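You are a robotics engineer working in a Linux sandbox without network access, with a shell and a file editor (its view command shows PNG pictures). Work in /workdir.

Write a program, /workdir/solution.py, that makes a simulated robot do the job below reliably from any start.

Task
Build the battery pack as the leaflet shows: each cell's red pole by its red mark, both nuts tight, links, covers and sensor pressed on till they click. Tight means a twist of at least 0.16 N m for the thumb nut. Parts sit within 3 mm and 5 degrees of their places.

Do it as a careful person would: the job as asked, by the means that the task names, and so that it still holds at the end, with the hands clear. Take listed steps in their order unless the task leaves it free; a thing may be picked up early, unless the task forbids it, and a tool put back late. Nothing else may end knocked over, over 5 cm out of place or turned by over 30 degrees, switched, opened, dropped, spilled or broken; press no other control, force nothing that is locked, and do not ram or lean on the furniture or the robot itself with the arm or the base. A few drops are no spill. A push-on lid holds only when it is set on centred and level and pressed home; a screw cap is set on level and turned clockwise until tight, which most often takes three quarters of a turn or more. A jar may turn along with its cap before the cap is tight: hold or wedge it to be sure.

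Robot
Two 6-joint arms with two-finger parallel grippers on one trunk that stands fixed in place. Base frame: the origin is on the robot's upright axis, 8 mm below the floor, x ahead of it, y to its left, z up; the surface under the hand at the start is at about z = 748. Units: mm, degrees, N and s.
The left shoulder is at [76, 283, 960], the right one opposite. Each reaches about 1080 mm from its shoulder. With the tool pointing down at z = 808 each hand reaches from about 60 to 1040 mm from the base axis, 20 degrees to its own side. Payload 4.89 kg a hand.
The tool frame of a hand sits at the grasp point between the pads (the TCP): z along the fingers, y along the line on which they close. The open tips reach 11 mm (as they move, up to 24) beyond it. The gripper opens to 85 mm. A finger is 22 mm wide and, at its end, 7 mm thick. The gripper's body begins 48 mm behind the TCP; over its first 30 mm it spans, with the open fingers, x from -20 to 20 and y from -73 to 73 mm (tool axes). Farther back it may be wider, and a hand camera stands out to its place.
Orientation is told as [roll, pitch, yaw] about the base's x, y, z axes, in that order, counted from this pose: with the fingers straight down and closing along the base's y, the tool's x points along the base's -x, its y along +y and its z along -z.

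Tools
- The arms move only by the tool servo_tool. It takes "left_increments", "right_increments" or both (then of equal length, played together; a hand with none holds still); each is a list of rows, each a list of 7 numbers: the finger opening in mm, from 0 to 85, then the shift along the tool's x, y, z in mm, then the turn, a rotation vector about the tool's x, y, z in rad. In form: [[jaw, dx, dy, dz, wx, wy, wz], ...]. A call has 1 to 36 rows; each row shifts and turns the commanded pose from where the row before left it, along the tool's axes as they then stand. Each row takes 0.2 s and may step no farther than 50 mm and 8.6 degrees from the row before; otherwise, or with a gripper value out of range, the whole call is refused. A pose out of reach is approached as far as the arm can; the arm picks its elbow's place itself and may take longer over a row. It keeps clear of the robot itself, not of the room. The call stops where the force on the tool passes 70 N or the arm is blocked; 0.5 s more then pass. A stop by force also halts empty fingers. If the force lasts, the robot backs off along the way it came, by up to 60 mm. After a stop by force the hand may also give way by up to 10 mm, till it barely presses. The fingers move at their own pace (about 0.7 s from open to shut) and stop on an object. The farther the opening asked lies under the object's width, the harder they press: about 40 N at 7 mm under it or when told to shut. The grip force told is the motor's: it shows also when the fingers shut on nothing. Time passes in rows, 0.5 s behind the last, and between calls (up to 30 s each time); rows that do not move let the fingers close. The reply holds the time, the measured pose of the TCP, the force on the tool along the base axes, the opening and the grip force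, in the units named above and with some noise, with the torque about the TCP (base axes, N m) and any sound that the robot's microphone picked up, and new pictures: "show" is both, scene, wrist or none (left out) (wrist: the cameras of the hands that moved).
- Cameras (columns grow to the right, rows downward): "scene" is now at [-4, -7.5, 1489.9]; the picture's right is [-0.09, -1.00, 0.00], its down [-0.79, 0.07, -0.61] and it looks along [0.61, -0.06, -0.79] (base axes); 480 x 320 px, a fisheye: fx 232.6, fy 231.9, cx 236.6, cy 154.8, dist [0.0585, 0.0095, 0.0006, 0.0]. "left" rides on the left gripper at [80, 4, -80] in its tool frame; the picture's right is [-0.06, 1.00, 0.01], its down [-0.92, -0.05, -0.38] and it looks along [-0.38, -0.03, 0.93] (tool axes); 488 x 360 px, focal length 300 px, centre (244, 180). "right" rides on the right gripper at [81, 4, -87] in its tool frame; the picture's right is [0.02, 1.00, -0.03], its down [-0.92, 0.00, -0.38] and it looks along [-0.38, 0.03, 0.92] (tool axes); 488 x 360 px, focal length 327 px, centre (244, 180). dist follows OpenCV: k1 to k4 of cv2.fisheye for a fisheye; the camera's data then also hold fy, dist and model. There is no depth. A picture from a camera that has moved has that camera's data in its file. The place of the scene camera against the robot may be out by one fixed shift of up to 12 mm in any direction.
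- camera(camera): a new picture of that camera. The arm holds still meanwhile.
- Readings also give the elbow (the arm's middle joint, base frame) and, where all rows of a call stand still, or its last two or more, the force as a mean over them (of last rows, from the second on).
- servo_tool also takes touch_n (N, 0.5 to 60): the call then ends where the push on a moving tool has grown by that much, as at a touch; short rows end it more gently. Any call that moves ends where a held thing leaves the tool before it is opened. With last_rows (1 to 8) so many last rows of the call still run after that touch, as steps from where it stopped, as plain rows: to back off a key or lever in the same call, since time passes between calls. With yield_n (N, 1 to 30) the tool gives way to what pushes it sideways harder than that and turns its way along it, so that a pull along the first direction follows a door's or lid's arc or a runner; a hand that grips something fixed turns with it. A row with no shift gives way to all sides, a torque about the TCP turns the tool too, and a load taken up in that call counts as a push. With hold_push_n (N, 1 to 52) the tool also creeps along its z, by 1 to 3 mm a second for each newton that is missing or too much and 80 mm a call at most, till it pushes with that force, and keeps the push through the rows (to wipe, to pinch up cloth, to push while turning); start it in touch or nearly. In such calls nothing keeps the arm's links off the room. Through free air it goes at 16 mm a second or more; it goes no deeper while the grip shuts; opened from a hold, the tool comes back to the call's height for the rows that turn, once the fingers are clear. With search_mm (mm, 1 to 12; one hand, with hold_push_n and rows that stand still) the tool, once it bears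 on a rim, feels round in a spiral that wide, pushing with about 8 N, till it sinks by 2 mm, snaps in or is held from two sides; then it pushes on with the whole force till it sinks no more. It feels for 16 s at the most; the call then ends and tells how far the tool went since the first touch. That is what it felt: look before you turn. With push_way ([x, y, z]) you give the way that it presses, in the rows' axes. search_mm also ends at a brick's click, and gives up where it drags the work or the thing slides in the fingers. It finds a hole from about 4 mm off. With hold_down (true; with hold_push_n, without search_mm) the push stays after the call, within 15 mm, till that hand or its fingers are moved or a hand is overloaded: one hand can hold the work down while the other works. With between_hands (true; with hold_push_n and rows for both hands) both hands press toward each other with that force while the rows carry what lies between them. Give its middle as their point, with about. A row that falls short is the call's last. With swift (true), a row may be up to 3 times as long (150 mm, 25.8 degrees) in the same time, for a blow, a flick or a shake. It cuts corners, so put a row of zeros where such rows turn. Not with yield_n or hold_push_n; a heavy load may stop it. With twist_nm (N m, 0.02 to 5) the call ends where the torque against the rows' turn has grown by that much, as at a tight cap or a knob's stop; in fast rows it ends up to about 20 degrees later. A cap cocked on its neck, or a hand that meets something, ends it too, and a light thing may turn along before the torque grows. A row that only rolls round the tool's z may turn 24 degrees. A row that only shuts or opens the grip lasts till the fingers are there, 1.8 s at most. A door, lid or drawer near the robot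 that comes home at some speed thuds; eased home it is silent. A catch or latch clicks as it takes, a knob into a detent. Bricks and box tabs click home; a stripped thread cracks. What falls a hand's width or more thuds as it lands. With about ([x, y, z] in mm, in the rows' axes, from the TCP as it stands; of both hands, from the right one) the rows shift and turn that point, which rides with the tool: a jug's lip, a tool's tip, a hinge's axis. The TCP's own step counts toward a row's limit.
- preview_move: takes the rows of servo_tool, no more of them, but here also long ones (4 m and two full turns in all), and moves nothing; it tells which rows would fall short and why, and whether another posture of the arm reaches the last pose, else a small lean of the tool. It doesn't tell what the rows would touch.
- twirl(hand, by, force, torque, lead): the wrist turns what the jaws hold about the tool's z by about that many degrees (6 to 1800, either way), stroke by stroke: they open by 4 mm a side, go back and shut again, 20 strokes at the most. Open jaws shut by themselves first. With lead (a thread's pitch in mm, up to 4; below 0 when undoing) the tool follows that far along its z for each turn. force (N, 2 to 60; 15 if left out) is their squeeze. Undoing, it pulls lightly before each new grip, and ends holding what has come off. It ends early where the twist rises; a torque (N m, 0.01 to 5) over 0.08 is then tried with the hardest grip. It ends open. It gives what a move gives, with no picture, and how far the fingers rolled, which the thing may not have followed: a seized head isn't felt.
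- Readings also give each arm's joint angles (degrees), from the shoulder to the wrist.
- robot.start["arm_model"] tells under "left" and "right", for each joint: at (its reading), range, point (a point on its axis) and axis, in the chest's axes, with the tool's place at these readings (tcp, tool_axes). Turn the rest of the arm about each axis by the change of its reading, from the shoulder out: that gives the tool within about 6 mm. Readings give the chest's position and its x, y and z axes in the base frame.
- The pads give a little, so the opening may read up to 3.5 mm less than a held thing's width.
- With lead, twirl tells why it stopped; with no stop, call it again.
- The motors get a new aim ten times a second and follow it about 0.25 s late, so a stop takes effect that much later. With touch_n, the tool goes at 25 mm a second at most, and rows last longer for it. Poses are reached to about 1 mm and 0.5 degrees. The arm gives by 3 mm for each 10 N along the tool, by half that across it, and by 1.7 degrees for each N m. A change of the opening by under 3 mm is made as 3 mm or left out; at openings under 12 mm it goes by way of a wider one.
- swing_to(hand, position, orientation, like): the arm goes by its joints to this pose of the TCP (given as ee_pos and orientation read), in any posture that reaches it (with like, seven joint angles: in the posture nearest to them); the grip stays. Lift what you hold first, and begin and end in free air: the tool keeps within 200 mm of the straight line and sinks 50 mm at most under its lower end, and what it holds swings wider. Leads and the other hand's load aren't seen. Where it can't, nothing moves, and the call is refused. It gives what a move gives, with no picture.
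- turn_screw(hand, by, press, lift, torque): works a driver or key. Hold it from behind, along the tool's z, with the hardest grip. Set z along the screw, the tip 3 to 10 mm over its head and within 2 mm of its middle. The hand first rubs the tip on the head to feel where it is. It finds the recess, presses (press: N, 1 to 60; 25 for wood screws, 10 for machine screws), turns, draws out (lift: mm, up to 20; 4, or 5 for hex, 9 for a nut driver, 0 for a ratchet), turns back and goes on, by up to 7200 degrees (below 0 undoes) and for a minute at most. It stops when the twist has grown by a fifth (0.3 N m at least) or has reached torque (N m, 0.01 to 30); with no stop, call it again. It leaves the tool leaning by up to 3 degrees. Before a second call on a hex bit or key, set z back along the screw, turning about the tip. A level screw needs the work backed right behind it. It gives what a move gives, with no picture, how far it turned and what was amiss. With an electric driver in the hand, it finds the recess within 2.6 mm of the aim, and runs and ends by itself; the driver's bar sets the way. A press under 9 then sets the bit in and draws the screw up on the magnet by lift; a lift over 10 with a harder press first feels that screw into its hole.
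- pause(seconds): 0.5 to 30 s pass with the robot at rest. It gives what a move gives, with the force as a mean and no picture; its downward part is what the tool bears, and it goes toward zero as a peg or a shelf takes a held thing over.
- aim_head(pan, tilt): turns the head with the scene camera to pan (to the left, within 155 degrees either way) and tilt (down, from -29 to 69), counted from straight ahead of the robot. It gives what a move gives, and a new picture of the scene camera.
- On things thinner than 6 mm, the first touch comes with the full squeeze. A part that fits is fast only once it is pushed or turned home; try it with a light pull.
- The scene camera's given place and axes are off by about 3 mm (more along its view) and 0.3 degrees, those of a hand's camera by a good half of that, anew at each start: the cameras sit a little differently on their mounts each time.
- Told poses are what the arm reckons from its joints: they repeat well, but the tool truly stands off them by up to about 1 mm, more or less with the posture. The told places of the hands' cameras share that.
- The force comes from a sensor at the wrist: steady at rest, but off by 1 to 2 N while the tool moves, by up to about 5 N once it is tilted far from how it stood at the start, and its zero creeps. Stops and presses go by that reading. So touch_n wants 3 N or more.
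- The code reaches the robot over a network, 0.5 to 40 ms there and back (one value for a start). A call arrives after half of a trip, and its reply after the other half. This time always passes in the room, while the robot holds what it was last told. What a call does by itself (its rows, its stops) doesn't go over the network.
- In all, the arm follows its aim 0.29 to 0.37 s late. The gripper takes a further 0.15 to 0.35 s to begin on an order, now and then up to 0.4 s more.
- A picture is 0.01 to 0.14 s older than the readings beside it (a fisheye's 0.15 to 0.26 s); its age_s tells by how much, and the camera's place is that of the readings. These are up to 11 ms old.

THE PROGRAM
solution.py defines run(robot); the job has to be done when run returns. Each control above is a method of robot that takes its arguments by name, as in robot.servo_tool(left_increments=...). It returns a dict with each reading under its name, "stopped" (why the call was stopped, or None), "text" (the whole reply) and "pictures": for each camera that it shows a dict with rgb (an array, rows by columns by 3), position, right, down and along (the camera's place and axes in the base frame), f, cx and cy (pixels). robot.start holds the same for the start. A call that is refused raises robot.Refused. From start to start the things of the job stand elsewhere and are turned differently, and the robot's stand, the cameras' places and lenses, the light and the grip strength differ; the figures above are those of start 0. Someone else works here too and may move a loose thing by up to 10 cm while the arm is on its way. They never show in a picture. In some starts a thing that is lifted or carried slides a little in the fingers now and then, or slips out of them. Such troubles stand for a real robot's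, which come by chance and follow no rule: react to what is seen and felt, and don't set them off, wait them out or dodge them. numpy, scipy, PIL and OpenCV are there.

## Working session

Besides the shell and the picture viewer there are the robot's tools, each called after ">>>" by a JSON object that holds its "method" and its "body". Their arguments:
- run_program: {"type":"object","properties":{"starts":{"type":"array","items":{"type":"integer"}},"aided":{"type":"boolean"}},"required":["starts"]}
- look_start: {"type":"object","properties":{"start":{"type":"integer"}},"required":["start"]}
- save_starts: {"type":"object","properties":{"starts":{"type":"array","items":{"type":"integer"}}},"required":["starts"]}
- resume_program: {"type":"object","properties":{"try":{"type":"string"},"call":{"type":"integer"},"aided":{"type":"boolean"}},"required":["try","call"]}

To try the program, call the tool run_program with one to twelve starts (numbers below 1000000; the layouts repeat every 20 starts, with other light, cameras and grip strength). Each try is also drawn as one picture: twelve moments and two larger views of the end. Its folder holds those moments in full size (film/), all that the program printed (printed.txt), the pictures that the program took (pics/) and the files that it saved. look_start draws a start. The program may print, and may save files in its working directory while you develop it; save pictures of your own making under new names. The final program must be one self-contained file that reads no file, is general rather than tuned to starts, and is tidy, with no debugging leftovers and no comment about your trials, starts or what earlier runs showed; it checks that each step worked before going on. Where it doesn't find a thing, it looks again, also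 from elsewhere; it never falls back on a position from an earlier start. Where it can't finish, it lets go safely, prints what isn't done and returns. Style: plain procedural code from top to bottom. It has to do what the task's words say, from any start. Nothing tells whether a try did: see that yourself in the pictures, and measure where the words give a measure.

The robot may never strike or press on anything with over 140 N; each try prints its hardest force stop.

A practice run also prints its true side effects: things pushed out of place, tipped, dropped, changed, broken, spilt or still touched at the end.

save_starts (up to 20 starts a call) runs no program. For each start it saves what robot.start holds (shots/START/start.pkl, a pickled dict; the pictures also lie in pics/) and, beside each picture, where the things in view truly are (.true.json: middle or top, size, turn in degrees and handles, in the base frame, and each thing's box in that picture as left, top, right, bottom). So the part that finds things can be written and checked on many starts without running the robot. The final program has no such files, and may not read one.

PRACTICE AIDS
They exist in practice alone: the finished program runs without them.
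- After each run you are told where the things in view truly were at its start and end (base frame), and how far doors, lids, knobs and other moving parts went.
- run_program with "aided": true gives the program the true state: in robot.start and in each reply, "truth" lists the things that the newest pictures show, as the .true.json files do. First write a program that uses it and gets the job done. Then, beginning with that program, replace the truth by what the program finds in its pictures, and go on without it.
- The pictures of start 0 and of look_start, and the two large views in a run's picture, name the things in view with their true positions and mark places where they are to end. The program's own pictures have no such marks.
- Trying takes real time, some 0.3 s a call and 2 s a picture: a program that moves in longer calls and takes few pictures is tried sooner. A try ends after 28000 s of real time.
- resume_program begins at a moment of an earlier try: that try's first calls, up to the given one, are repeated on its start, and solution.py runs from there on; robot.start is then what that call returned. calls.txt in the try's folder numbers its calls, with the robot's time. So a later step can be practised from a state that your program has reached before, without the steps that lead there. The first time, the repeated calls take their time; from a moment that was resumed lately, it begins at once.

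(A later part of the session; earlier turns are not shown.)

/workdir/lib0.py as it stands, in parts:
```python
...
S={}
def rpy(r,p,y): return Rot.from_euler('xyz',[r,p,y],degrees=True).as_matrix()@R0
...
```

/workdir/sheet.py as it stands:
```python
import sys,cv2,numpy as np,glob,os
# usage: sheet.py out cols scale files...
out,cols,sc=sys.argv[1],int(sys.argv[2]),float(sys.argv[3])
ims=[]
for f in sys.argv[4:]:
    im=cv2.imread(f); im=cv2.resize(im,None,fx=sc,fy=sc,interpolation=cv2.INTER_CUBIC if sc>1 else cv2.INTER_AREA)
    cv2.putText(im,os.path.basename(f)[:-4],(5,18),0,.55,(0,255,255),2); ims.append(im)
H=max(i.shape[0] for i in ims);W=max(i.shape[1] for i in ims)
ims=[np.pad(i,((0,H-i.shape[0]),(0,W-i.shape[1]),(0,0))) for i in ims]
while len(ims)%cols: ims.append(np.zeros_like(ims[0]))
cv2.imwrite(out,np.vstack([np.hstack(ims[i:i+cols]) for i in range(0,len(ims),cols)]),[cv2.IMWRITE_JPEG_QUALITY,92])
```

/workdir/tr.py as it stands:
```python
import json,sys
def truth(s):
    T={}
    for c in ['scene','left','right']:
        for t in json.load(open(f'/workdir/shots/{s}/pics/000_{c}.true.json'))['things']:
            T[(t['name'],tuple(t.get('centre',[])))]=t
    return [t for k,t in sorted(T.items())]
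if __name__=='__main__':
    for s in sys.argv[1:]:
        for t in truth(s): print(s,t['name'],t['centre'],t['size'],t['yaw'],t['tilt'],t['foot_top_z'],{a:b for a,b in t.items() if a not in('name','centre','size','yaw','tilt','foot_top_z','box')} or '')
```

View /workdir/v/a.jpg

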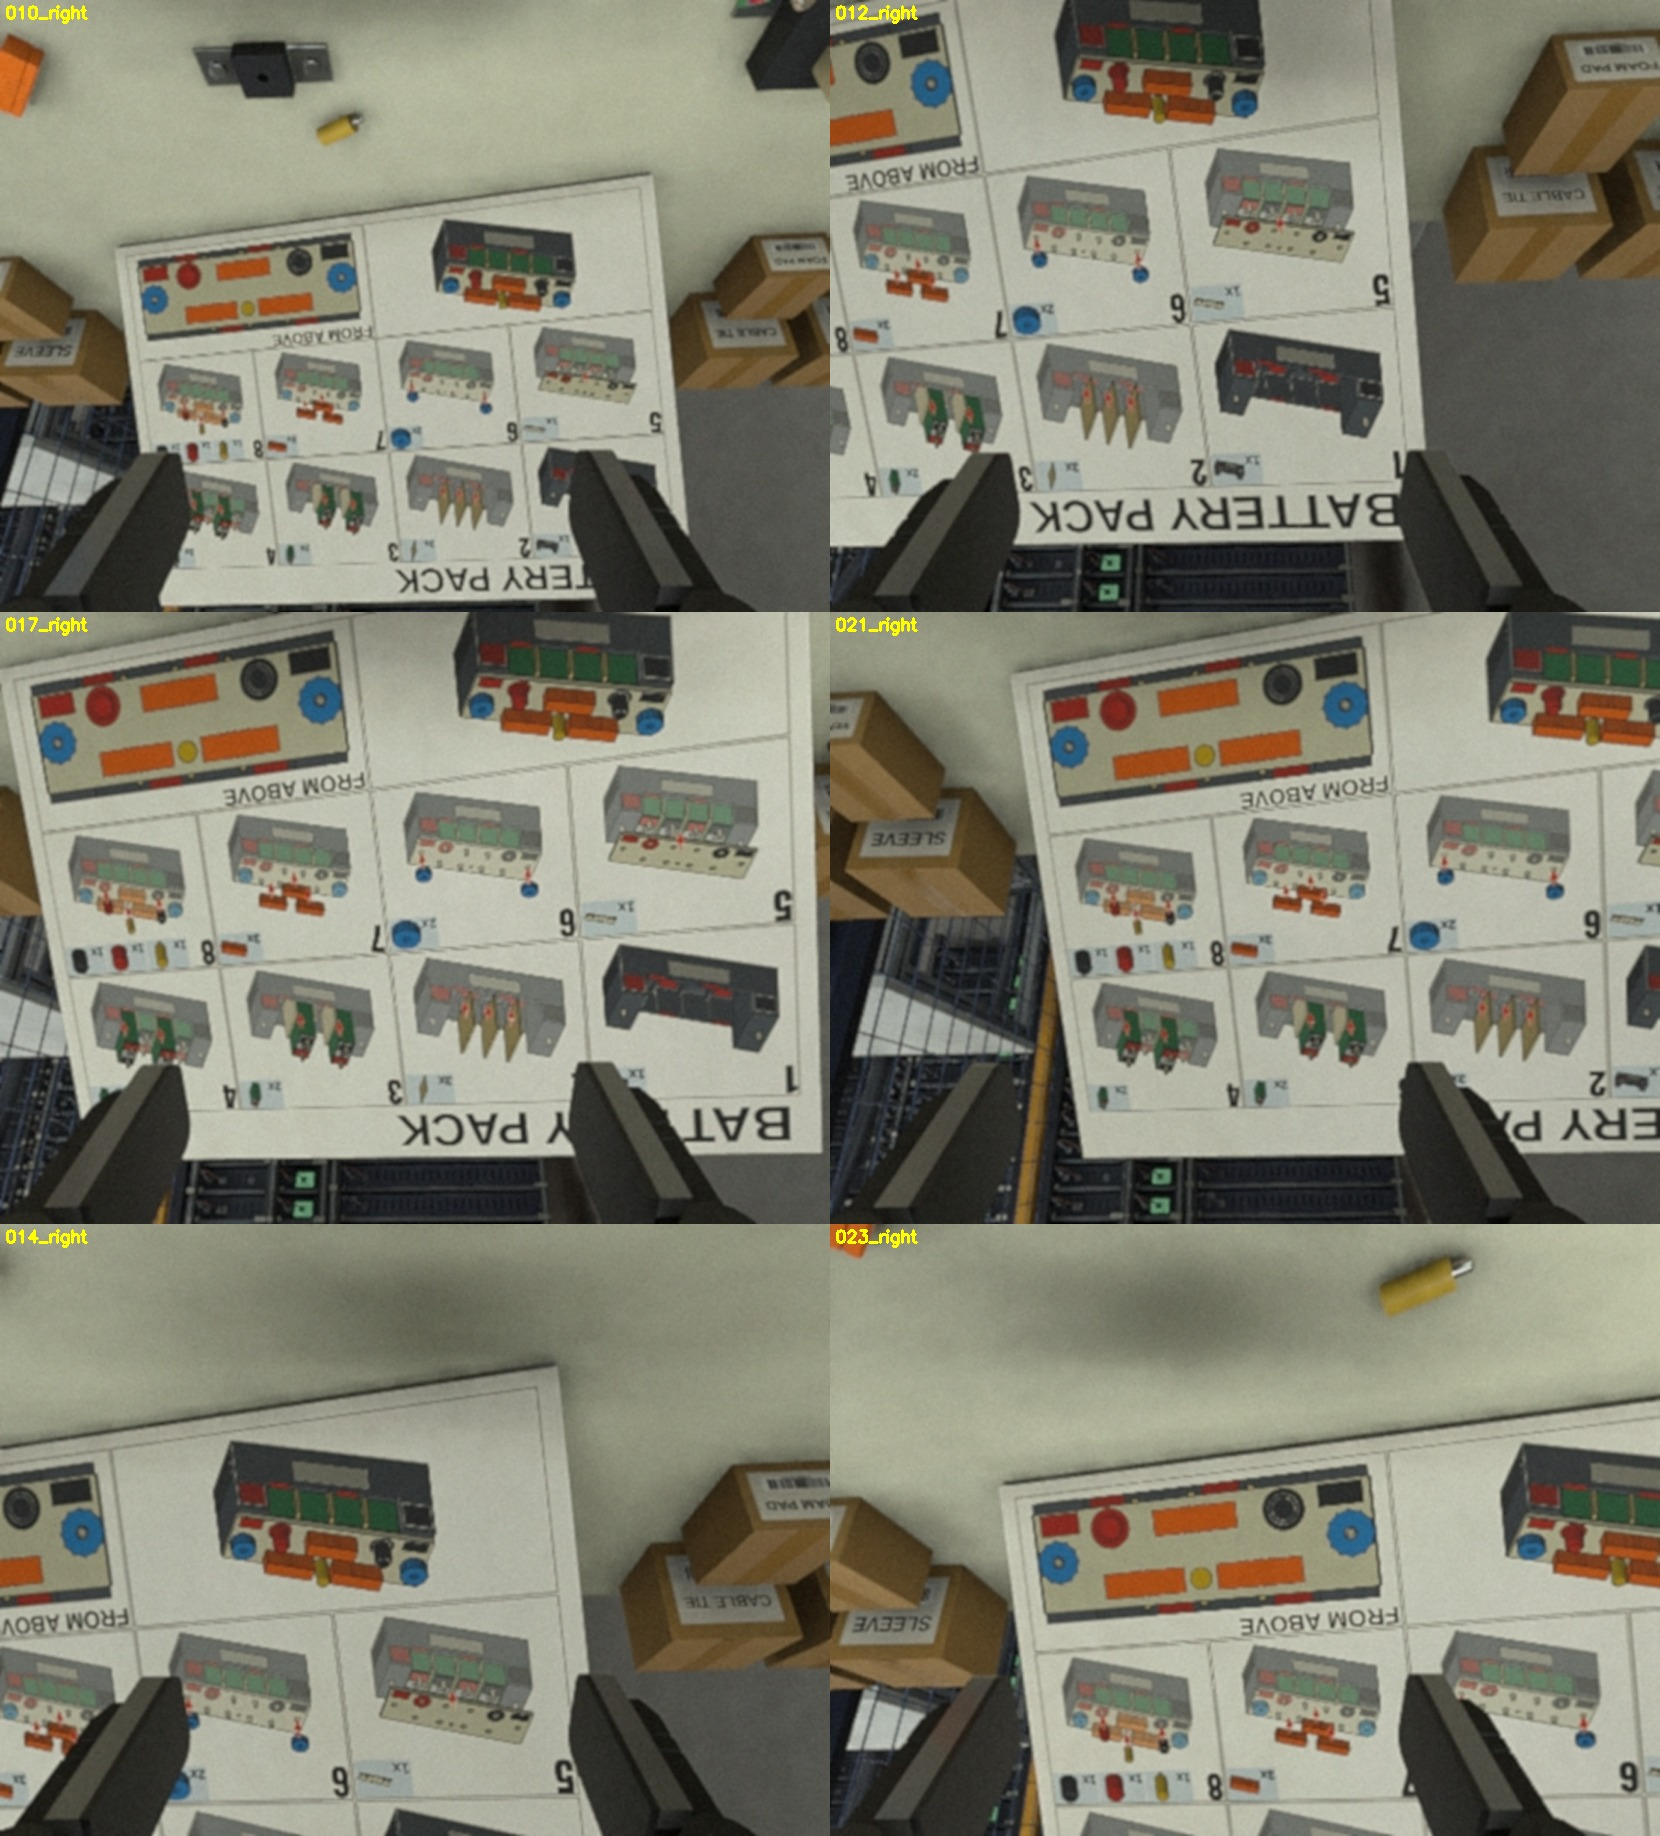

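```bash
cd /workdir && P=runs/004_start0/pics; python3 sheet.py v/a.jpg 2 1.6 $P/005_right.png $P/008_right.png $P/028_right.png $P/030_right.png $P/032_right.png $P/037_right.png; python3 sheet.py v/b.jpg 2 1.6 $P/039_right.png $P/043_left.png $P/045_left.png $P/026_right.png
```

```text
(no output)
```

View /workdir/v/a.jpg

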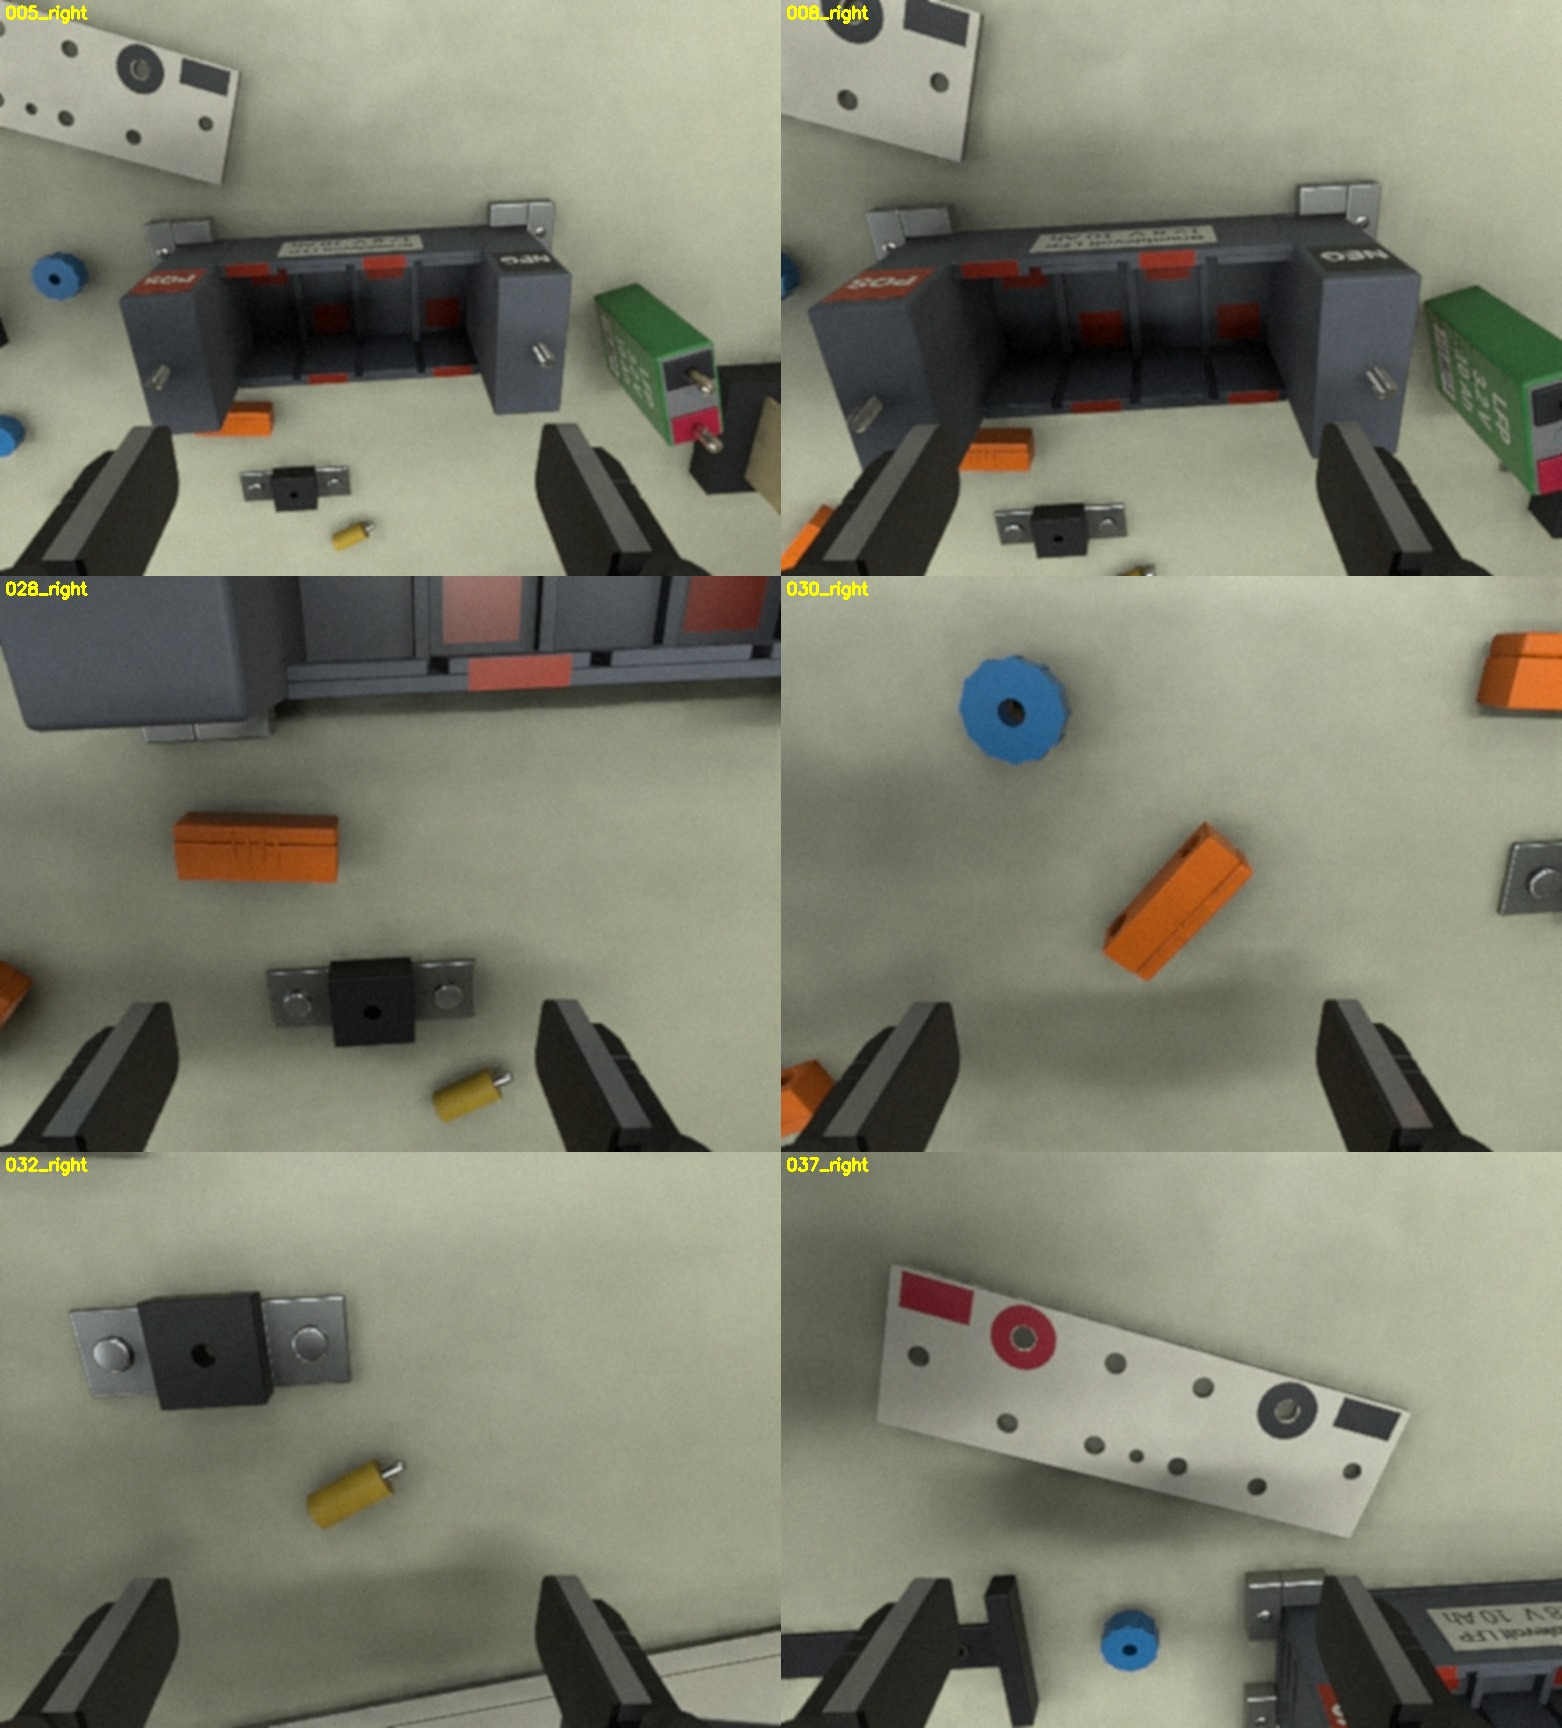

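View /workdir/v/b.jpg

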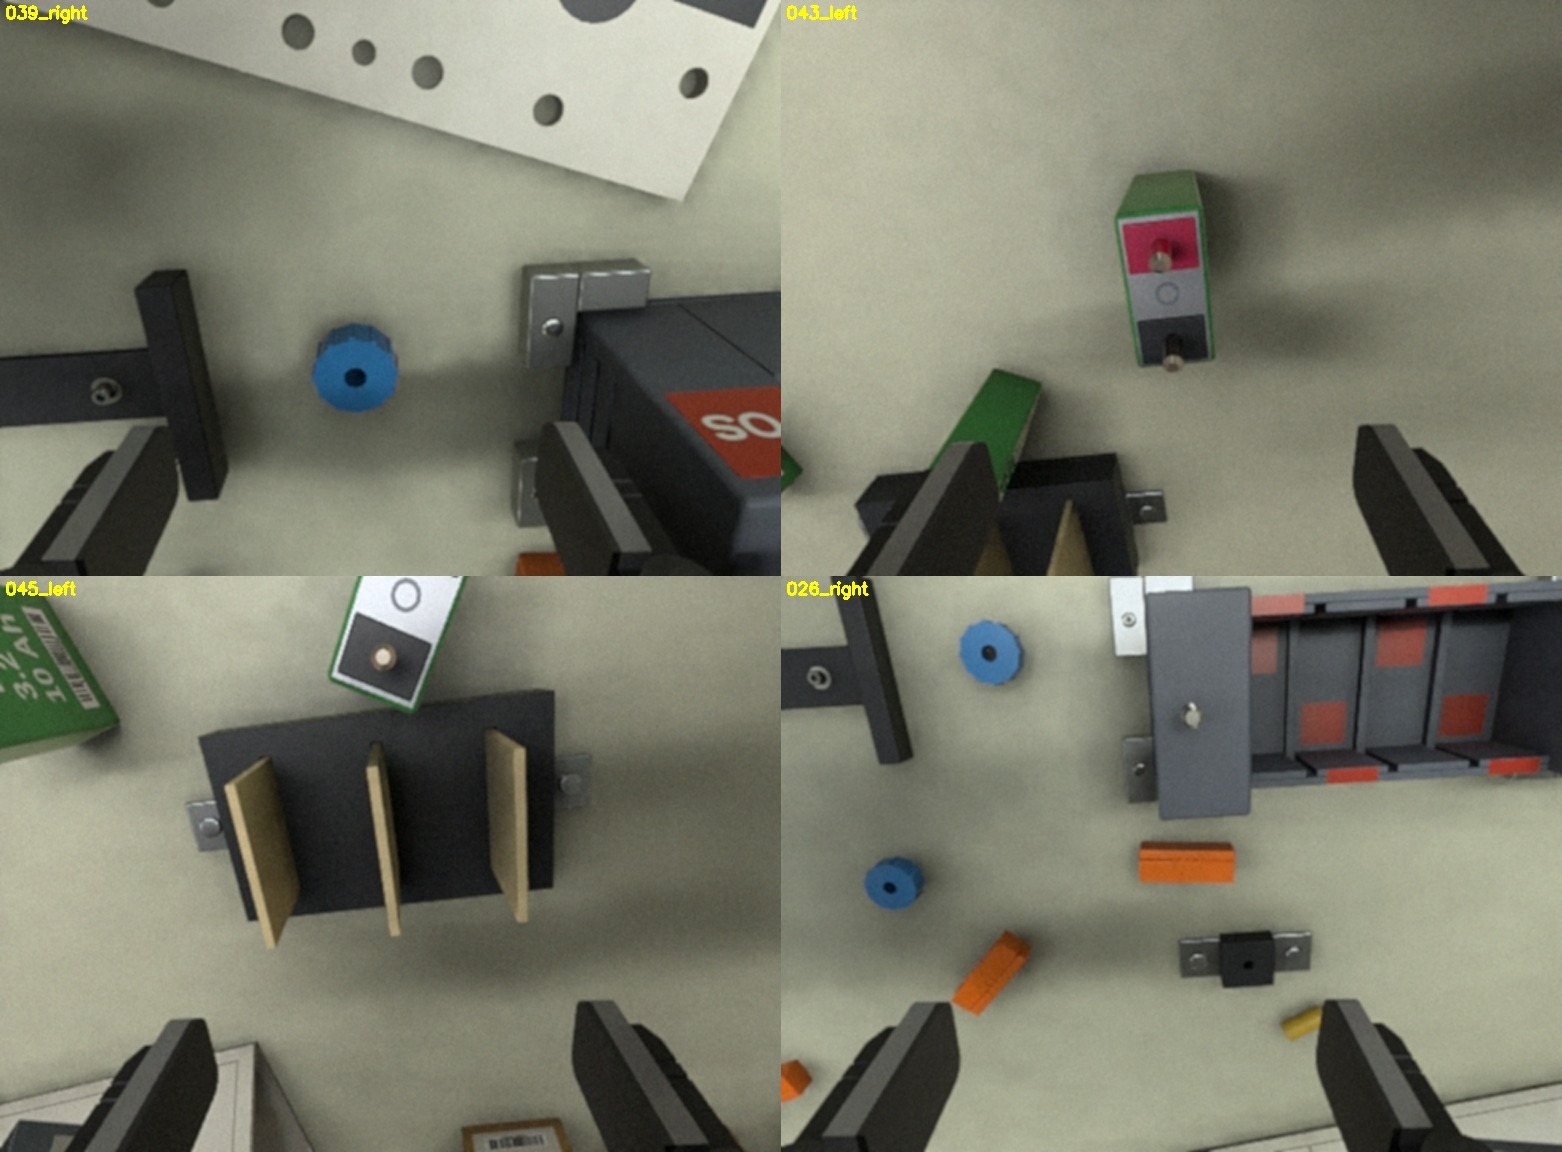

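```bash
cd /workdir
cat lib0.py > solution.py; cat >> solution.py <<'E'
def run(robot):
    S['r']=robot.start
    def rep(tag,r,h='right'):
        S['r']=r
        print(tag,r['time_s'],r[h+'_ee_pos'],r[h+'_orientation'],r[h+'_ft_force'],r[h+'_grip_width'],r[h+'_joint angles'],r['stopped'])
    Z=[85,0,0,0,0,0,0]
    rep('start',robot.start)
    r=robot.servo_tool(right_increments=[[85,-30,20,20,0,0,0]]*4);rep('mv 120,80,-80',r);print(r['text']);print(r.keys())
    for i in range(3): rep('pause',robot.pause(seconds=0.5))
    for i in range(2): rep('zero',robot.servo_tool(right_increments=[Z]))
    for i in range(3):
        p=robot.camera(camera='right')['pictures']['right'];print({k:v for k,v in p.items() if k!='rgb'})
    for i in range(4): rep('+0.3y',robot.servo_tool(right_increments=[[85,0,.3,0,0,0,0]]))
    for i in range(4): rep('-0.3y',robot.servo_tool(right_increments=[[85,0,-.3,0,0,0,0]]))
    for i in range(3): rep('-0.3z',robot.servo_tool(right_increments=[[85,0,0,.3,0,0,0]]))
    for i in range(3): rep('+0.3z',robot.servo_tool(right_increments=[[85,0,0,-.3,0,0,0]]))
    rep('back',robot.servo_tool(right_increments=[[85,30,-20,-20,0,0,0]]*4+[Z]*3))
    rep('fwd',robot.servo_tool(right_increments=[[85,-30,20,20,0,0,0]]*4+[Z]*3))
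    rep('back',robot.servo_tool(right_increments=[[85,30,-20,-20,0,0,0]]*4+[Z]*3))
    rep('fwd',robot.servo_tool(right_increments=[[85,-30,20,20,0,0,0]]*4+[Z]*3))
    rep('roll',robot.servo_tool(right_increments=[[85,0,0,0,0,0,np.radians(22.5)]]*4))
    rep('pause',robot.pause(seconds=0.5))
    r=robot.preview_move(right_increments=[[85,0,0,0,0,0,2.0]]);print(r)
    r=robot.preview_move(right_increments=[[85,0,0,10,0,0,0]]);print(r)
    r=robot.aim_head(pan=0,tilt=50);print(r.keys(),r['pictures'].keys())
E
python3 -c "
import pickle
for s in range(20):
    d=pickle.load(open(f'shots/{s}/start.pkl','rb'))
    import numpy as np
    from lib0 import rpy
    o=[]
    for h in ('left','right'):
        p=d['pictures'][h];R=rpy(*d[h+'_orientation'])
        o+=[np.round(R.T@(p['position']-d[h+'_ee_pos']),1),np.round(R.T@p['along'],2),p['cx'],p['cy'],p.get('dist'),p['rgb'].shape[:2]]
    print(s,*o)
"
```

```text
0 [ 79.3   3.8 -79.8] [-0.38 -0.03  0.92] 244.0 180.0 None (360, 488) [ 79.5   2.8 -87.2] [-0.38  0.03  0.92] 244.0 180.0 None (360, 488)
1 [ 82.4  -2.9 -81.5] [-0.42  0.03  0.91] 244.0 180.0 None (360, 488) [ 73.1  -2.9 -82.9] [-0.42 -0.01  0.91] 244.0 180.0 None (360, 488)
2 [ 80.5   1.1 -83.7] [-0.45  0.02  0.89] 244.0 180.0 None (360, 488) [ 78.7  -6.  -85.4] [-0.45 -0.05  0.89] 244.0 180.0 None (360, 488)
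3 [ 75.4   0.2 -83. ] [-0.41 -0.01  0.91] 244.0 180.0 None (360, 488) [ 79.4   4.1 -82.7] [-0.51 -0.03  0.86] 244.0 180.0 None (360, 488)
4 [ 71.7   4.8 -79.7] [-0.44 -0.07  0.9 ] 244.0 180.0 None (360, 488) [ 76.6  -5.7 -81.7] [-0.37 -0.01  0.93] 244.0 180.0 None (360, 488)
5 [ 80.2  -4.7 -81.3] [-0.45  0.05  0.89] 244.0 180.0 None (360, 488) [ 73.6   3.  -81.2] [-0.43  0.05  0.9 ] 244.0 180.0 None (360, 488)
6 [ 77.6  -4.  -85.9] [-0.37 -0.01  0.93] 244.0 180.0 None (360, 488) [ 75.6  -0.9 -80.6] [-0.48  0.05  0.88] 244.0 180.0 None (360, 488)
7 [ 79.   -5.6 -83.3] [-0.4  -0.04  0.92] 244.0 180.0 None (360, 488) [ 72.9   2.7 -83.9] [-0.46  0.02  0.89] 244.0 180.0 None (360, 488)
8 [ 76.6   4.4 -79. ] [-0.36  0.    0.93] 244.0 180.0 None (360, 488) [ 75.2  -5.2 -81.9] [-0.39  0.    0.92] 244.0 180.0 None (360, 488)
9 [ 75.3   2.8 -83.7] [-0.45  0.03  0.89] 244.0 180.0 None (360, 488) [ 73.1   3.  -83.5] [-0.38  0.06  0.92] 244.0 180.0 None (360, 488)
10 [ 82.9  -3.5 -84.5] [-0.49 -0.06  0.87] 244.0 180.0 None (360, 488) [ 77.9  -0.6 -85.1] [-0.36 -0.05  0.93] 244.0 180.0 None (360, 488)
11 [ 80.1  -3.1 -81.7] [-0.45 -0.04  0.89] 244.0 180.0 None (360, 488) [ 74.9   2.7 -87.1] [-0.48 -0.05  0.88] 244.0 180.0 None (360, 488)
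12 [ 78.5  -5.7 -80.8] [-0.43 -0.03  0.9 ] 244.0 180.0 None (360, 488) [ 80.4   5.3 -85.6] [-0.49  0.06  0.87] 244.0 180.0 None (360, 488)
13 [ 79.8   3.5 -80.7] [-0.37  0.01  0.93] 244.0 180.0 None (360, 488) [ 80.4   3.2 -86.1] [-0.45 -0.04  0.89] 244.0 180.0 None (360, 488)
14 [ 74.3  -5.2 -83.2] [-0.45 -0.05  0.89] 244.0 180.0 None (360, 488) [ 73.8   4.  -83.4] [-0.42  0.01  0.91] 244.0 180.0 None (360, 488)
15 [ 78.4   5.8 -84.8] [-0.39  0.02  0.92] 244.0 180.0 None (360, 488) [ 80.1  -1.3 -84.6] [-0.43  0.03  0.9 ] 244.0 180.0 None (360, 488)
16 [ 74.2  -3.6 -85.5] [-0.46 -0.03  0.89] 244.0 180.0 None (360, 488) [ 78.   -4.6 -80.9] [-0.45 -0.05  0.89] 244.0 180.0 None (360, 488)
17 [ 77.3   1.7 -85.1] [-0.43 -0.06  0.9 ] 244.0 180.0 None (360, 488) [ 79.1  -2.8 -84.4] [-0.44  0.01  0.9 ] 244.0 180.0 None (360, 488)
18 [ 72.1   1.8 -80.8] [-0.39  0.01  0.92] 244.0 180.0 None (360, 488) [ 79.5  -4.4 -85.1] [-0.4   0.06  0.91] 244.0 180.0 None (360, 488)
19 [ 77.8   5.4 -80.1] [-0.36  0.03  0.93] 244.0 180.0 None (360, 488) [ 77.7   0.9 -80.9] [-0.45 -0.04  0.89] 244.0 180.0 None (360, 488)
```

>>> {"method": "run_program", "body": {"starts": [0], "aided": true}}

```text
start 0: the program ran to its end; ended at 30 s after 32 calls; force stops 0; side effects: none; picture: runs/005_start0/film.png
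truly, at the start (base frame, mm): prismatic cell middle [713.0, 130.0, 793.0], turned -71.0 degrees; prismatic cell middle [473.0, 89.0, 793.0], turned -116.0 degrees; prismatic cell middle [702.0, 271.0, 793.0], turned 66.0 degrees; prismatic cell middle [607.0, 364.0, 793.0], turned 93.0 degrees; heat barrier middle [773.0, 305.0, 783.0], turned -86.0 degrees; heat barrier middle [776.0, 261.0, 783.0], turned -86.0 degrees; heat barrier middle [779.0, 217.0, 783.0], turned -86.0 degrees; top frame middle [581.0, -174.0, 751.0], turned -105.0 degrees; thumb nut middle [679.0, -181.0, 755.0], turned -115.0 degrees; thumb nut middle [782.0, -239.0, 755.0], turned 26.0 degrees; cell link middle [771.0, -99.0, 755.0], turned -91.0 degrees; cell link middle [834.0, -200.0, 755.0], turned 140.0 degrees; cell link middle [911.0, -336.0, 755.0], turned 111.0 degrees; pole cover middle [807.0, -370.0, 756.0], turned 135.0 degrees; temperature sensor middle [868.0, -28.0, 754.0], turned -58.0 degrees; paper towel roll middle [638.0, -437.0, 863.0], turned -131.0 degrees
truly, at the end (base frame, mm): prismatic cell middle [713.0, 130.0, 793.0], turned -71.0 degrees; prismatic cell middle [473.0, 89.0, 793.0], turned -116.0 degrees; prismatic cell middle [702.0, 271.0, 793.0], turned 66.0 degrees; prismatic cell middle [607.0, 364.0, 793.0], turned 93.0 degrees; heat barrier middle [773.0, 305.0, 783.0], turned -86.0 degrees; heat barrier middle [776.0, 261.0, 783.0], turned -86.0 degrees; heat barrier middle [779.0, 217.0, 783.0], turned -86.0 degrees; top frame middle [581.0, -174.0, 751.0], turned -105.0 degrees; thumb nut middle [679.0, -181.0, 755.0], turned -115.0 degrees; thumb nut middle [782.0, -239.0, 755.0], turned 26.0 degrees; cell link middle [771.0, -99.0,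 755.0], turned -91.0 degrees; cell link middle [834.0, -200.0, 755.0], turned 140.0 degrees; cell link middle [911.0, -336.0, 755.0], turned 111.0 degrees; pole cover middle [807.0, -370.0, 756.0], turned 135.0 degrees; temperature sensor middle [868.0, -28.0, 754.0], turned -58.0 degrees; pack case middle [689.0, -25.0, 793.0], turned -86.0 degrees
0, 90.0], 'yaw': -116.0, 'tilt': 0, 'foot_top_z': [748.0, 838.0]}, {'name': 'prismatic cell', 'centre': [702.0, 271.0, 793.0], 'size': [27.0, 53.0, 90.0], 'yaw': 66.0, 'tilt': 0, 'foot_top_z': [748.0, 838.0]}, {'name': 'prismatic cell', 'centre': [607.0, 364.0, 793.0], 'size': [27.0, 53.0, 90.0], 'yaw': 93.0, 'tilt': 0, 'foot_top_z': [748.0, 838.0]}, {'name': 'heat barrier', 'centre': [773.0, 305.0, 783.0], 'size': [3.0, 59.0, 63.0], 'yaw': -86.0, 'tilt': 0, 'foot_top_z': [752.0, 815.0]}, {'name': 'heat barrier', 'centre': [776.0, 261.0, 783.0], 'size': [3.0, 59.0, 63.0], 'yaw': -86.0, 'tilt': 0, 'foot_top_z': [752.0, 815.0]}, {'name': 'heat barrier', 'centre': [779.0, 217.0, 783.0], 'size': [3.0, 59.0, 63.0], 'yaw': -86.0, 'tilt': 0, 'foot_top_z': [752.0, 815.0]}, {'name': 'top frame', 'centre': [581.0, -174.0, 751.0], 'size': [182.0, 55.0, 6.0], 'yaw': -105.0, 'tilt': 0, 'foot_top_z': [748.0, 754.0]}, {'name': 'thumb nut', 'centre': [679.0, -181.0, 755.0], 'size': [24.0, 24.0, 15.0], 'yaw': -115.0, 'tilt': 0, 'foot_top_z': [748.0, 763.0]}, {'name': 'thumb nut', 'centre': [782.0, -239.0, 755.0], 'size': [24.0, 24.0, 15.0], 'yaw': 26.0, 'tilt': 0, 'foot_top_z': [748.0, 763.0]}, {'name': 'cell link', 'centre': [771.0, -99.0, 755.0], 'size': [45.0, 14.0, 17.0], 'yaw': -91.0, 'tilt': 90, 'foot_top_z': [748.0, 762.0]}, {'name': 'cell link', 'centre': [834.0, -200.0, 755.0], 'size': [45.0, 14.0, 17.0], 'yaw': 140.0, 'tilt': 90, 'foot_top_z':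 [748.0, 762.0]}, {'name': 'cell link', 'centre': [911.0, -336.0, 755.0], 'size': [45.0, 14.0, 17.0], 'yaw': 111.0, 'tilt': 90, 'foot_top_z': [748.0, 762.0]}, {'name': 'pole cover', 'centre': [807.0, -370.0, 756.0], 'size': [16.0, 16.0, 20.0], 'yaw': 135.0, 'tilt': 90, 'foot_top_z': [748.0, 764.0]}, {'name': 'temperature sensor', 'centre': [868.0, -28.0, 754.0], 'size': [12.0, 12.0, 30.0], 'yaw': -58.0, 'tilt': 90, 'foot_top_z': [748.0, 760.0]}, {'name': 'pack case', 'centre': [689.0, -25.0, 793.0], 'size': [182.0, 67.0, 90.0], 'yaw': -86.0, 'tilt': 0, 'foot_top_z': [748.0, 838.0]}], 'pictures': {}}
dict_keys(['stopped', 'text', 'time_s', 'left_ee_pos', 'left_orientation', 'left_ft_force', 'left_wrist_torque', 'left_grip_width', 'left_grip_force', 'left_joint angles', 'left_elbow', 'right_ee_pos', 'right_orientation', 'right_ft_force', 'right_wrist_torque', 'right_grip_width', 'right_grip_force', 'right_joint angles', 'right_elbow', 'chest position', 'chest axes', 'head pan, tilt', 'truth', 'pictures']) dict_keys(['scene'])
```

>>> {"method": "save_starts", "body": {"starts": [20,21,22,23,24,25,26,27,28,29,30,31,32,33,34,35,36,37,38,39]}}

```text
shots/20: start.pkl, pics/000_scene.true.json, pics/000_right.true.json, pics/000_left.true.json
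shots/21: start.pkl, pics/000_scene.true.json, pics/000_right.true.json, pics/000_left.true.json
shots/22: start.pkl, pics/000_scene.true.json, pics/000_right.true.json, pics/000_left.true.json
shots/23: start.pkl, pics/000_scene.true.json, pics/000_right.true.json, pics/000_left.true.json
shots/24: start.pkl, pics/000_scene.true.json, pics/000_right.true.json, pics/000_left.true.json
shots/25: start.pkl, pics/000_scene.true.json, pics/000_right.true.json, pics/000_left.true.json
shots/26: start.pkl, pics/000_scene.true.json, pics/000_right.true.json, pics/000_left.true.json
shots/27: start.pkl, pics/000_scene.true.json, pics/000_right.true.json, pics/000_left.true.json
shots/28: start.pkl, pics/000_scene.true.json, pics/000_right.true.json, pics/000_left.true.json
shots/29: start.pkl, pics/000_scene.true.json, pics/000_right.true.json, pics/000_left.true.json
shots/30: start.pkl, pics/000_scene.true.json, pics/000_right.true.json, pics/000_left.true.json
shots/31: start.pkl, pics/000_scene.true.json, pics/000_right.true.json, pics/000_left.true.json
shots/32: start.pkl, pics/000_scene.true.json, pics/000_right.true.json, pics/000_left.true.json
shots/33: start.pkl, pics/000_scene.true.json, pics/000_right.true.json, pics/000_left.true.json
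shots/34: start.pkl, pics/000_scene.true.json, pics/000_right.true.json, pics/000_left.true.json
shots/35: start.pkl, pics/000_scene.true.json, pics/000_right.true.json, pics/000_left.true.json
shots/36: start.pkl, pics/000_scene.true.json, pics/000_right.true.json, pics/000_left.true.json
shots/37: start.pkl, pics/000_scene.true.json, pics/000_right.true.json, pics/000_left.true.json
shots/38: start.pkl, pics/000_scene.true.json, pics/000_right.true.json, pics/000_left.true.json
shots/39: start.pkl, pics/000_scene.true.json, pics/000_right.true.json, pics/000_left.true.json
```

```bash
cd /workdir; python3 tr.py 28 | head -20
```

```text
28 cell link [584.0, 378.0, 740.0] [45.0, 14.0, 17.0] -23.0 90 [733.0, 747.0] 
28 cell link [634.0, 163.0, 740.0] [45.0, 14.0, 17.0] 1.0 90 [733.0, 747.0] 
28 cell link [757.0, 352.0, 740.0] [45.0, 14.0, 17.0] -139.0 90 [733.0, 747.0] 
28 heat barrier [762.0, -161.0, 769.0] [3.0, 60.0, 63.0] 95.0 0 [737.0, 800.0] 
28 heat barrier [766.0, -205.0, 769.0] [3.0, 60.0, 63.0] 95.0 0 [737.0, 800.0] 
28 heat barrier [769.0, -249.0, 769.0] [3.0, 60.0, 63.0] 95.0 0 [737.0, 800.0] 
28 pole cover [677.0, 289.0, 741.0] [16.0, 16.0, 20.0] -29.0 90 [733.0, 749.0] 
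28 pole cover [738.0, 217.0, 743.0] [16.0, 16.0, 20.0] 75.0 0 [733.0, 753.0] 
28 prismatic cell [782.0, -40.0, 779.0] [27.0, 53.0, 91.0] 164.0 0 [733.0, 824.0] 
28 prismatic cell [897.0, -296.0, 779.0] [27.0, 53.0, 91.0] 12.0 0 [733.0, 824.0] 
28 prismatic cell [950.0, -94.0, 779.0] [27.0, 53.0, 91.0] 74.0 0 [733.0, 824.0] 
28 prismatic cell [1002.0, -228.0, 779.0] [27.0, 53.0, 91.0] 79.0 0 [733.0, 824.0] 
28 temperature sensor [708.0, 88.0, 744.0] [12.0, 12.0, 31.0] -119.0 111 [732.0, 756.0] 
28 thumb nut [661.0, 97.0, 741.0] [24.0, 24.0, 15.0] 65.0 0 [733.0, 748.0] 
28 thumb nut [774.0, 222.0, 741.0] [24.0, 24.0, 15.0] -121.0 0 [733.0, 748.0] 
28 top frame [891.0, 302.0, 746.0] [182.0, 55.0, 6.0] 108.0 21 [733.0, 758.0] 
```

```bash
cd /workdir && cut -c1-260 runs/005_start0/printed.txt; python3 - <<'E'
from tr import truth
for s in range(20):
    a={(t['name'],tuple(t['centre'][:2])) for t in truth(s)};b={(t['name'],tuple(t['centre'][:2])) for t in truth(s+20)}
    print(s,len(a&b),len(a),len(b),end=' | ')
E
```

```text
start 0.0 [532.9, -172.9, 1112.5] [0.0, 0.1, 0.0] [0.0, 0.0, 0.0] 85.2 [13.0, 3.5, 0.0, 90.8, 94.2, 90.0, 13.1] None
mv 120,80,-80 1.5 [652.6, -92.6, 1031.9] [-0.2, 0.2, 0.0] [-0.4, -0.3, 0.3] 85.2 [17.5, 25.0, 0.0, 75.4, 100.2, 90.1, 17.5] None
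time_s: 1.5
left_ee_pos: [678.9, 357.2, 1060.1]
left_orientation: [0.0, 0.0, 0.0]
left_ft_force: [-0.5, -0.4, 0.0]
left_wrist_torque: [0.07, -0.08, 0.01]
left_grip_width: 85.2
left_grip_force: 0.2
left_joint angles: [-6.6, 16.5, 0.0, 83.0, 99.6, 90.0, -6.6]
left_elbow: [181.2, 427.1, 1366.9]
right_ee_pos: [652.6, -92.6, 1031.9]
right_orientation: [-0.2, 0.2, 0.0]
right_ft_force: [-0.4, -0.3, 0.3]
right_wrist_torque: [0.06, -0.06, 0.01]
right_grip_width: 85.2
right_grip_force: 0.0
right_joint angles: [17.5, 25.0, 0.0, 75.4, 100.2, 90.1, 17.5]
right_elbow: [229.0, -359.1, 1344.9]
right joints allow a turn about the tool's z of: [150.0, -190.0]
chest position: [0.0, -0.0, 960.0]
chest axes: [[1.0, 0.0001, 0.0001], [-0.0001, 1.0, -0.0001], [-0.0001, 0.0001, 1.0]]
head pan, tilt: [-5.2, 52.1]
dict_keys(['stopped', 'text', 'time_s', 'left_ee_pos', 'left_orientation', 'left_ft_force', 'left_wrist_torque', 'left_grip_width', 'left_grip_force', 'left_joint angles', 'left_elbow', 'right_ee_pos', 'right_orientation', 'right_ft_force', 'right_wrist_torque
pause 2.5 [652.5, -92.9, 1032.1] [0.0, 0.1, 0.0] [-0.6, -0.2, 0.6] 85.2 [17.5, 24.8, 0.0, 75.7, 100.4, 90.0, 17.5] None
pause 3.5 [652.5, -92.9, 1032.1] [0.0, 0.1, 0.0] [-0.4, -0.2, 0.2] 85.2 [17.5, 24.8, 0.0, 75.7, 100.4, 90.0, 17.5] None
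pause 4.6 [652.5, -92.9, 1032.1] [0.0, 0.1, 0.0] [-0.7, -0.2, 0.5] 85.2 [17.5, 24.8, 0.0, 75.7, 100.4, 90.0, 17.5] None
zero 5.4 [652.5, -92.9, 1032.1] [0.0, 0.1, 0.0] [-1.0, -0.2, 0.5] 85.2 [17.5, 24.8, 0.0, 75.7, 100.4, 90.0, 17.5] None
zero 6.3 [652.5, -92.9, 1032.1] [0.0, 0.1, 0.0] [-0.7, -0.3, 0.3] 85.2 [17.5, 24.8, 0.0, 75.7, 100.4, 90.0, 17.5] None
{'position': array([ 573.1,  -89.8, 1119. ]), 'right': array([-0.015 ,  0.9995,  0.0286]), 'down': array([0.9246, 0.0031, 0.3809]), 'along': array([ 0.3806,  0.0321, -0.9242]), 'f': 327.1, 'cx': 244.0, 'cy': 180.0, 'age_s': 0.043}
{'position': array([ 573.1,  -89.8, 1119. ]), 'right': array([-0.015 ,  0.9995,  0.0286]), 'down': array([0.9246, 0.0031, 0.3809]), 'along': array([ 0.3806,  0.0321, -0.9242]), 'f': 327.1, 'cx': 244.0, 'cy': 180.0, 'age_s': 0.05}
{'position': array([ 573.1,  -89.8, 1119. ]), 'right': array([-0.015 ,  0.9995,  0.0286]), 'down': array([0.9246, 0.0031, 0.3809]), 'along': array([ 0.3806,  0.0321, -0.9242]), 'f': 327.1, 'cx': 244.0, 'cy': 180.0, 'age_s': 0.033}
+0.3y 7.3 [652.5, -92.9, 1032.1] [0.0, 0.1, 0.0] [-0.7, -0.3, 0.4] 85.2 [17.5, 24.8, 0.0, 75.7, 100.4, 90.0, 17.5] None
+0.3y 8.1 [652.5, -92.9, 1032.1] [0.0, 0.1, 0.0] [-0.7, -0.1, 0.2] 85.2 [17.5, 24.8, 0.0, 75.7, 100.4, 90.0, 17.5] None
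+0.3y 9.0 [652.7, -91.8, 1032.1] [0.0, 0.1, 0.0] [-0.4, -0.4, 0.3] 85.2 [17.6, 24.9, 0.0, 75.6, 100.4, 90.0, 17.6] None
+0.3y 9.9 [652.7, -91.8, 1032.2] [0.0, 0.1, 0.0] [-0.1, -0.2, 0.1] 85.2 [17.6, 24.9, 0.0, 75.6, 100.4, 90.0, 17.6] None
-0.3y 10.7 [652.7, -91.8, 1032.2] [0.0, 0.1, 0.0] [-0.1, -0.1, 0.3] 85.2 [17.6, 24.9, 0.0, 75.6, 100.4, 90.0, 17.6] None
-0.3y 11.6 [652.7, -91.8, 1032.2] [0.0, 0.1, 0.0] [-0.4, -0.2, 0.4] 85.2 [17.6, 24.9, 0.0, 75.6, 100.4, 90.0, 17.6] None
-0.3y 12.5 [652.7, -93.0, 1032.2] [0.0, 0.1, 0.0] [0.2, -0.3, 0.4] 85.2 [17.5, 24.8, 0.0, 75.7, 100.4, 90.0, 17.5] None
-0.3y 13.3 [652.7, -92.9, 1032.2] [0.0, 0.1, 0.0] [0.1, -0.1, 0.5] 85.2 [17.5, 24.8, 0.0, 75.7, 100.4, 90.0, 17.5] None
-0.3z 14.2 [652.7, -92.9, 1032.2] [0.0, 0.1, 0.0] [0.3, -0.6, 0.4] 85.2 [17.5, 24.8, 0.0, 75.7, 100.4, 90.0, 17.5] None
-0.3z 15.1 [652.7, -92.9, 1032.2] [0.0, 0.1, 0.0] [-0.2, -0.2, 0.3] 85.2 [17.5, 24.8, 0.0, 75.7, 100.4, 90.0, 17.5] None
-0.3z 15.9 [652.5, -92.8, 1031.1] [0.0, 0.1, 0.0] [-0.5, -0.2, 0.6] 85.2 [17.5, 24.9, 0.0, 75.8, 100.5, 90.0, 17.5] None
+0.3z 16.8 [652.5, -92.8, 1031.2] [0.0, 0.1, 0.0] [0.0, 0.0, 0.5] 85.2 [17.5, 24.9, 0.0, 75.8, 100.5, 90.0, 17.5] None
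+0.3z 17.6 [652.6, -92.7, 1032.0] [0.0, 0.1, 0.0] [0.1, -0.1, 0.5] 85.2 [17.5, 24.8, 0.0, 75.7, 100.4, 90.0, 17.5] None
+0.3z 18.5 [652.6, -92.7, 1032.0] [0.0, 0.1, 0.0] [-0.1, 0.0, 0.4] 85.2 [17.5, 24.8, 0.0, 75.7, 100.4, 90.0, 17.5] None
back 20.6 [532.8, -172.7, 1112.1] [0.0, 0.1, 0.0] [0.4, 0.0, 0.0] 85.2 [13.1, 3.5, 0.0, 90.8, 94.3, 90.0, 13.1] None
fwd 22.6 [652.9, -93.2, 1032.1] [0.0, 0.1, 0.0] [-0.2, 0.1, 0.8] 85.2 [17.5, 24.9, 0.0, 75.6, 100.4, 90.0, 17.5] None
back 24.7 [532.8, -172.8, 1112.4] [0.0, 0.1, 0.0] [0.2, 0.4, -0.3] 85.2 [13.1, 3.5, 0.0, 90.9, 94.3, 90.0, 13.1] None
fwd 26.8 [653.0, -93.3, 1032.6] [0.0, 0.1, 0.0] [0.2, -0.2, 0.4] 85.2 [17.4, 24.9, 0.0, 75.6, 100.3, 90.0, 17.5] None
roll 28.2 [653.1, -93.3, 1032.6] [-0.1, -0.1, -90.3] [0.1, -0.4, 0.0] 85.2 [17.5, 24.9, 0.0, 75.5, 100.2, 90.0, 107.7] None
pause 29.2 [653.1, -93.3, 1032.7] [-0.1, -0.1, -90.1] [-0.1, -0.5, -0.2] 85.2 [17.5, 24.9, 0.0, 75.5, 100.2, 90.0, 107.5] None
{'stopped': None, 'text': 'right hand would fall short: row 1 (row 1: joint 6 at its end (1 is at the shoulder); short by 1.0 mm and 47.0 degrees; another posture of the arm reaches the last pose)', 'right hand would fall short': 'row 1 (row 1: joint 6 at its 
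{'stopped': None, 'text': 'every row is in reach', 'every row is in reach': '', 'truth': [{'name': 'prismatic cell', 'centre': [713.0, 130.0, 793.0], 'size': [27.0, 53.0, 90.0], 'yaw': -71.0, 'tilt': 0, 'foot_top_z': [748.0, 838.0]}, {'name': 'prismatic cell',
dict_keys(['stopped', 'text', 'time_s', 'left_ee_pos', 'left_orientation', 'left_ft_force', 'left_wrist_torque', 'left_grip_width', 'left_grip_force', 'left_joint angles', 'left_elbow', 'right_ee_pos', 'right_orientation', 'right_ft_force', 'right_wrist_torque
0 15 16 16 | 1 16 16 16 | 2 15 16 16 | 3 16 16 16 | 4 16 16 16 | 5 16 16 16 | 6 8 16 16 | 7 16 16 16 | 8 16 16 16 | 9 15 16 16 | 10 15 16 16 | 11 10 16 16 | 12 15 16 16 | 13 12 16 16 | 14 16 16 16 | 15 16 16 16 | 16 16 16 16 | 17 16 16 16 | 18 14 16 16 | 19 16 16 16 | 
```

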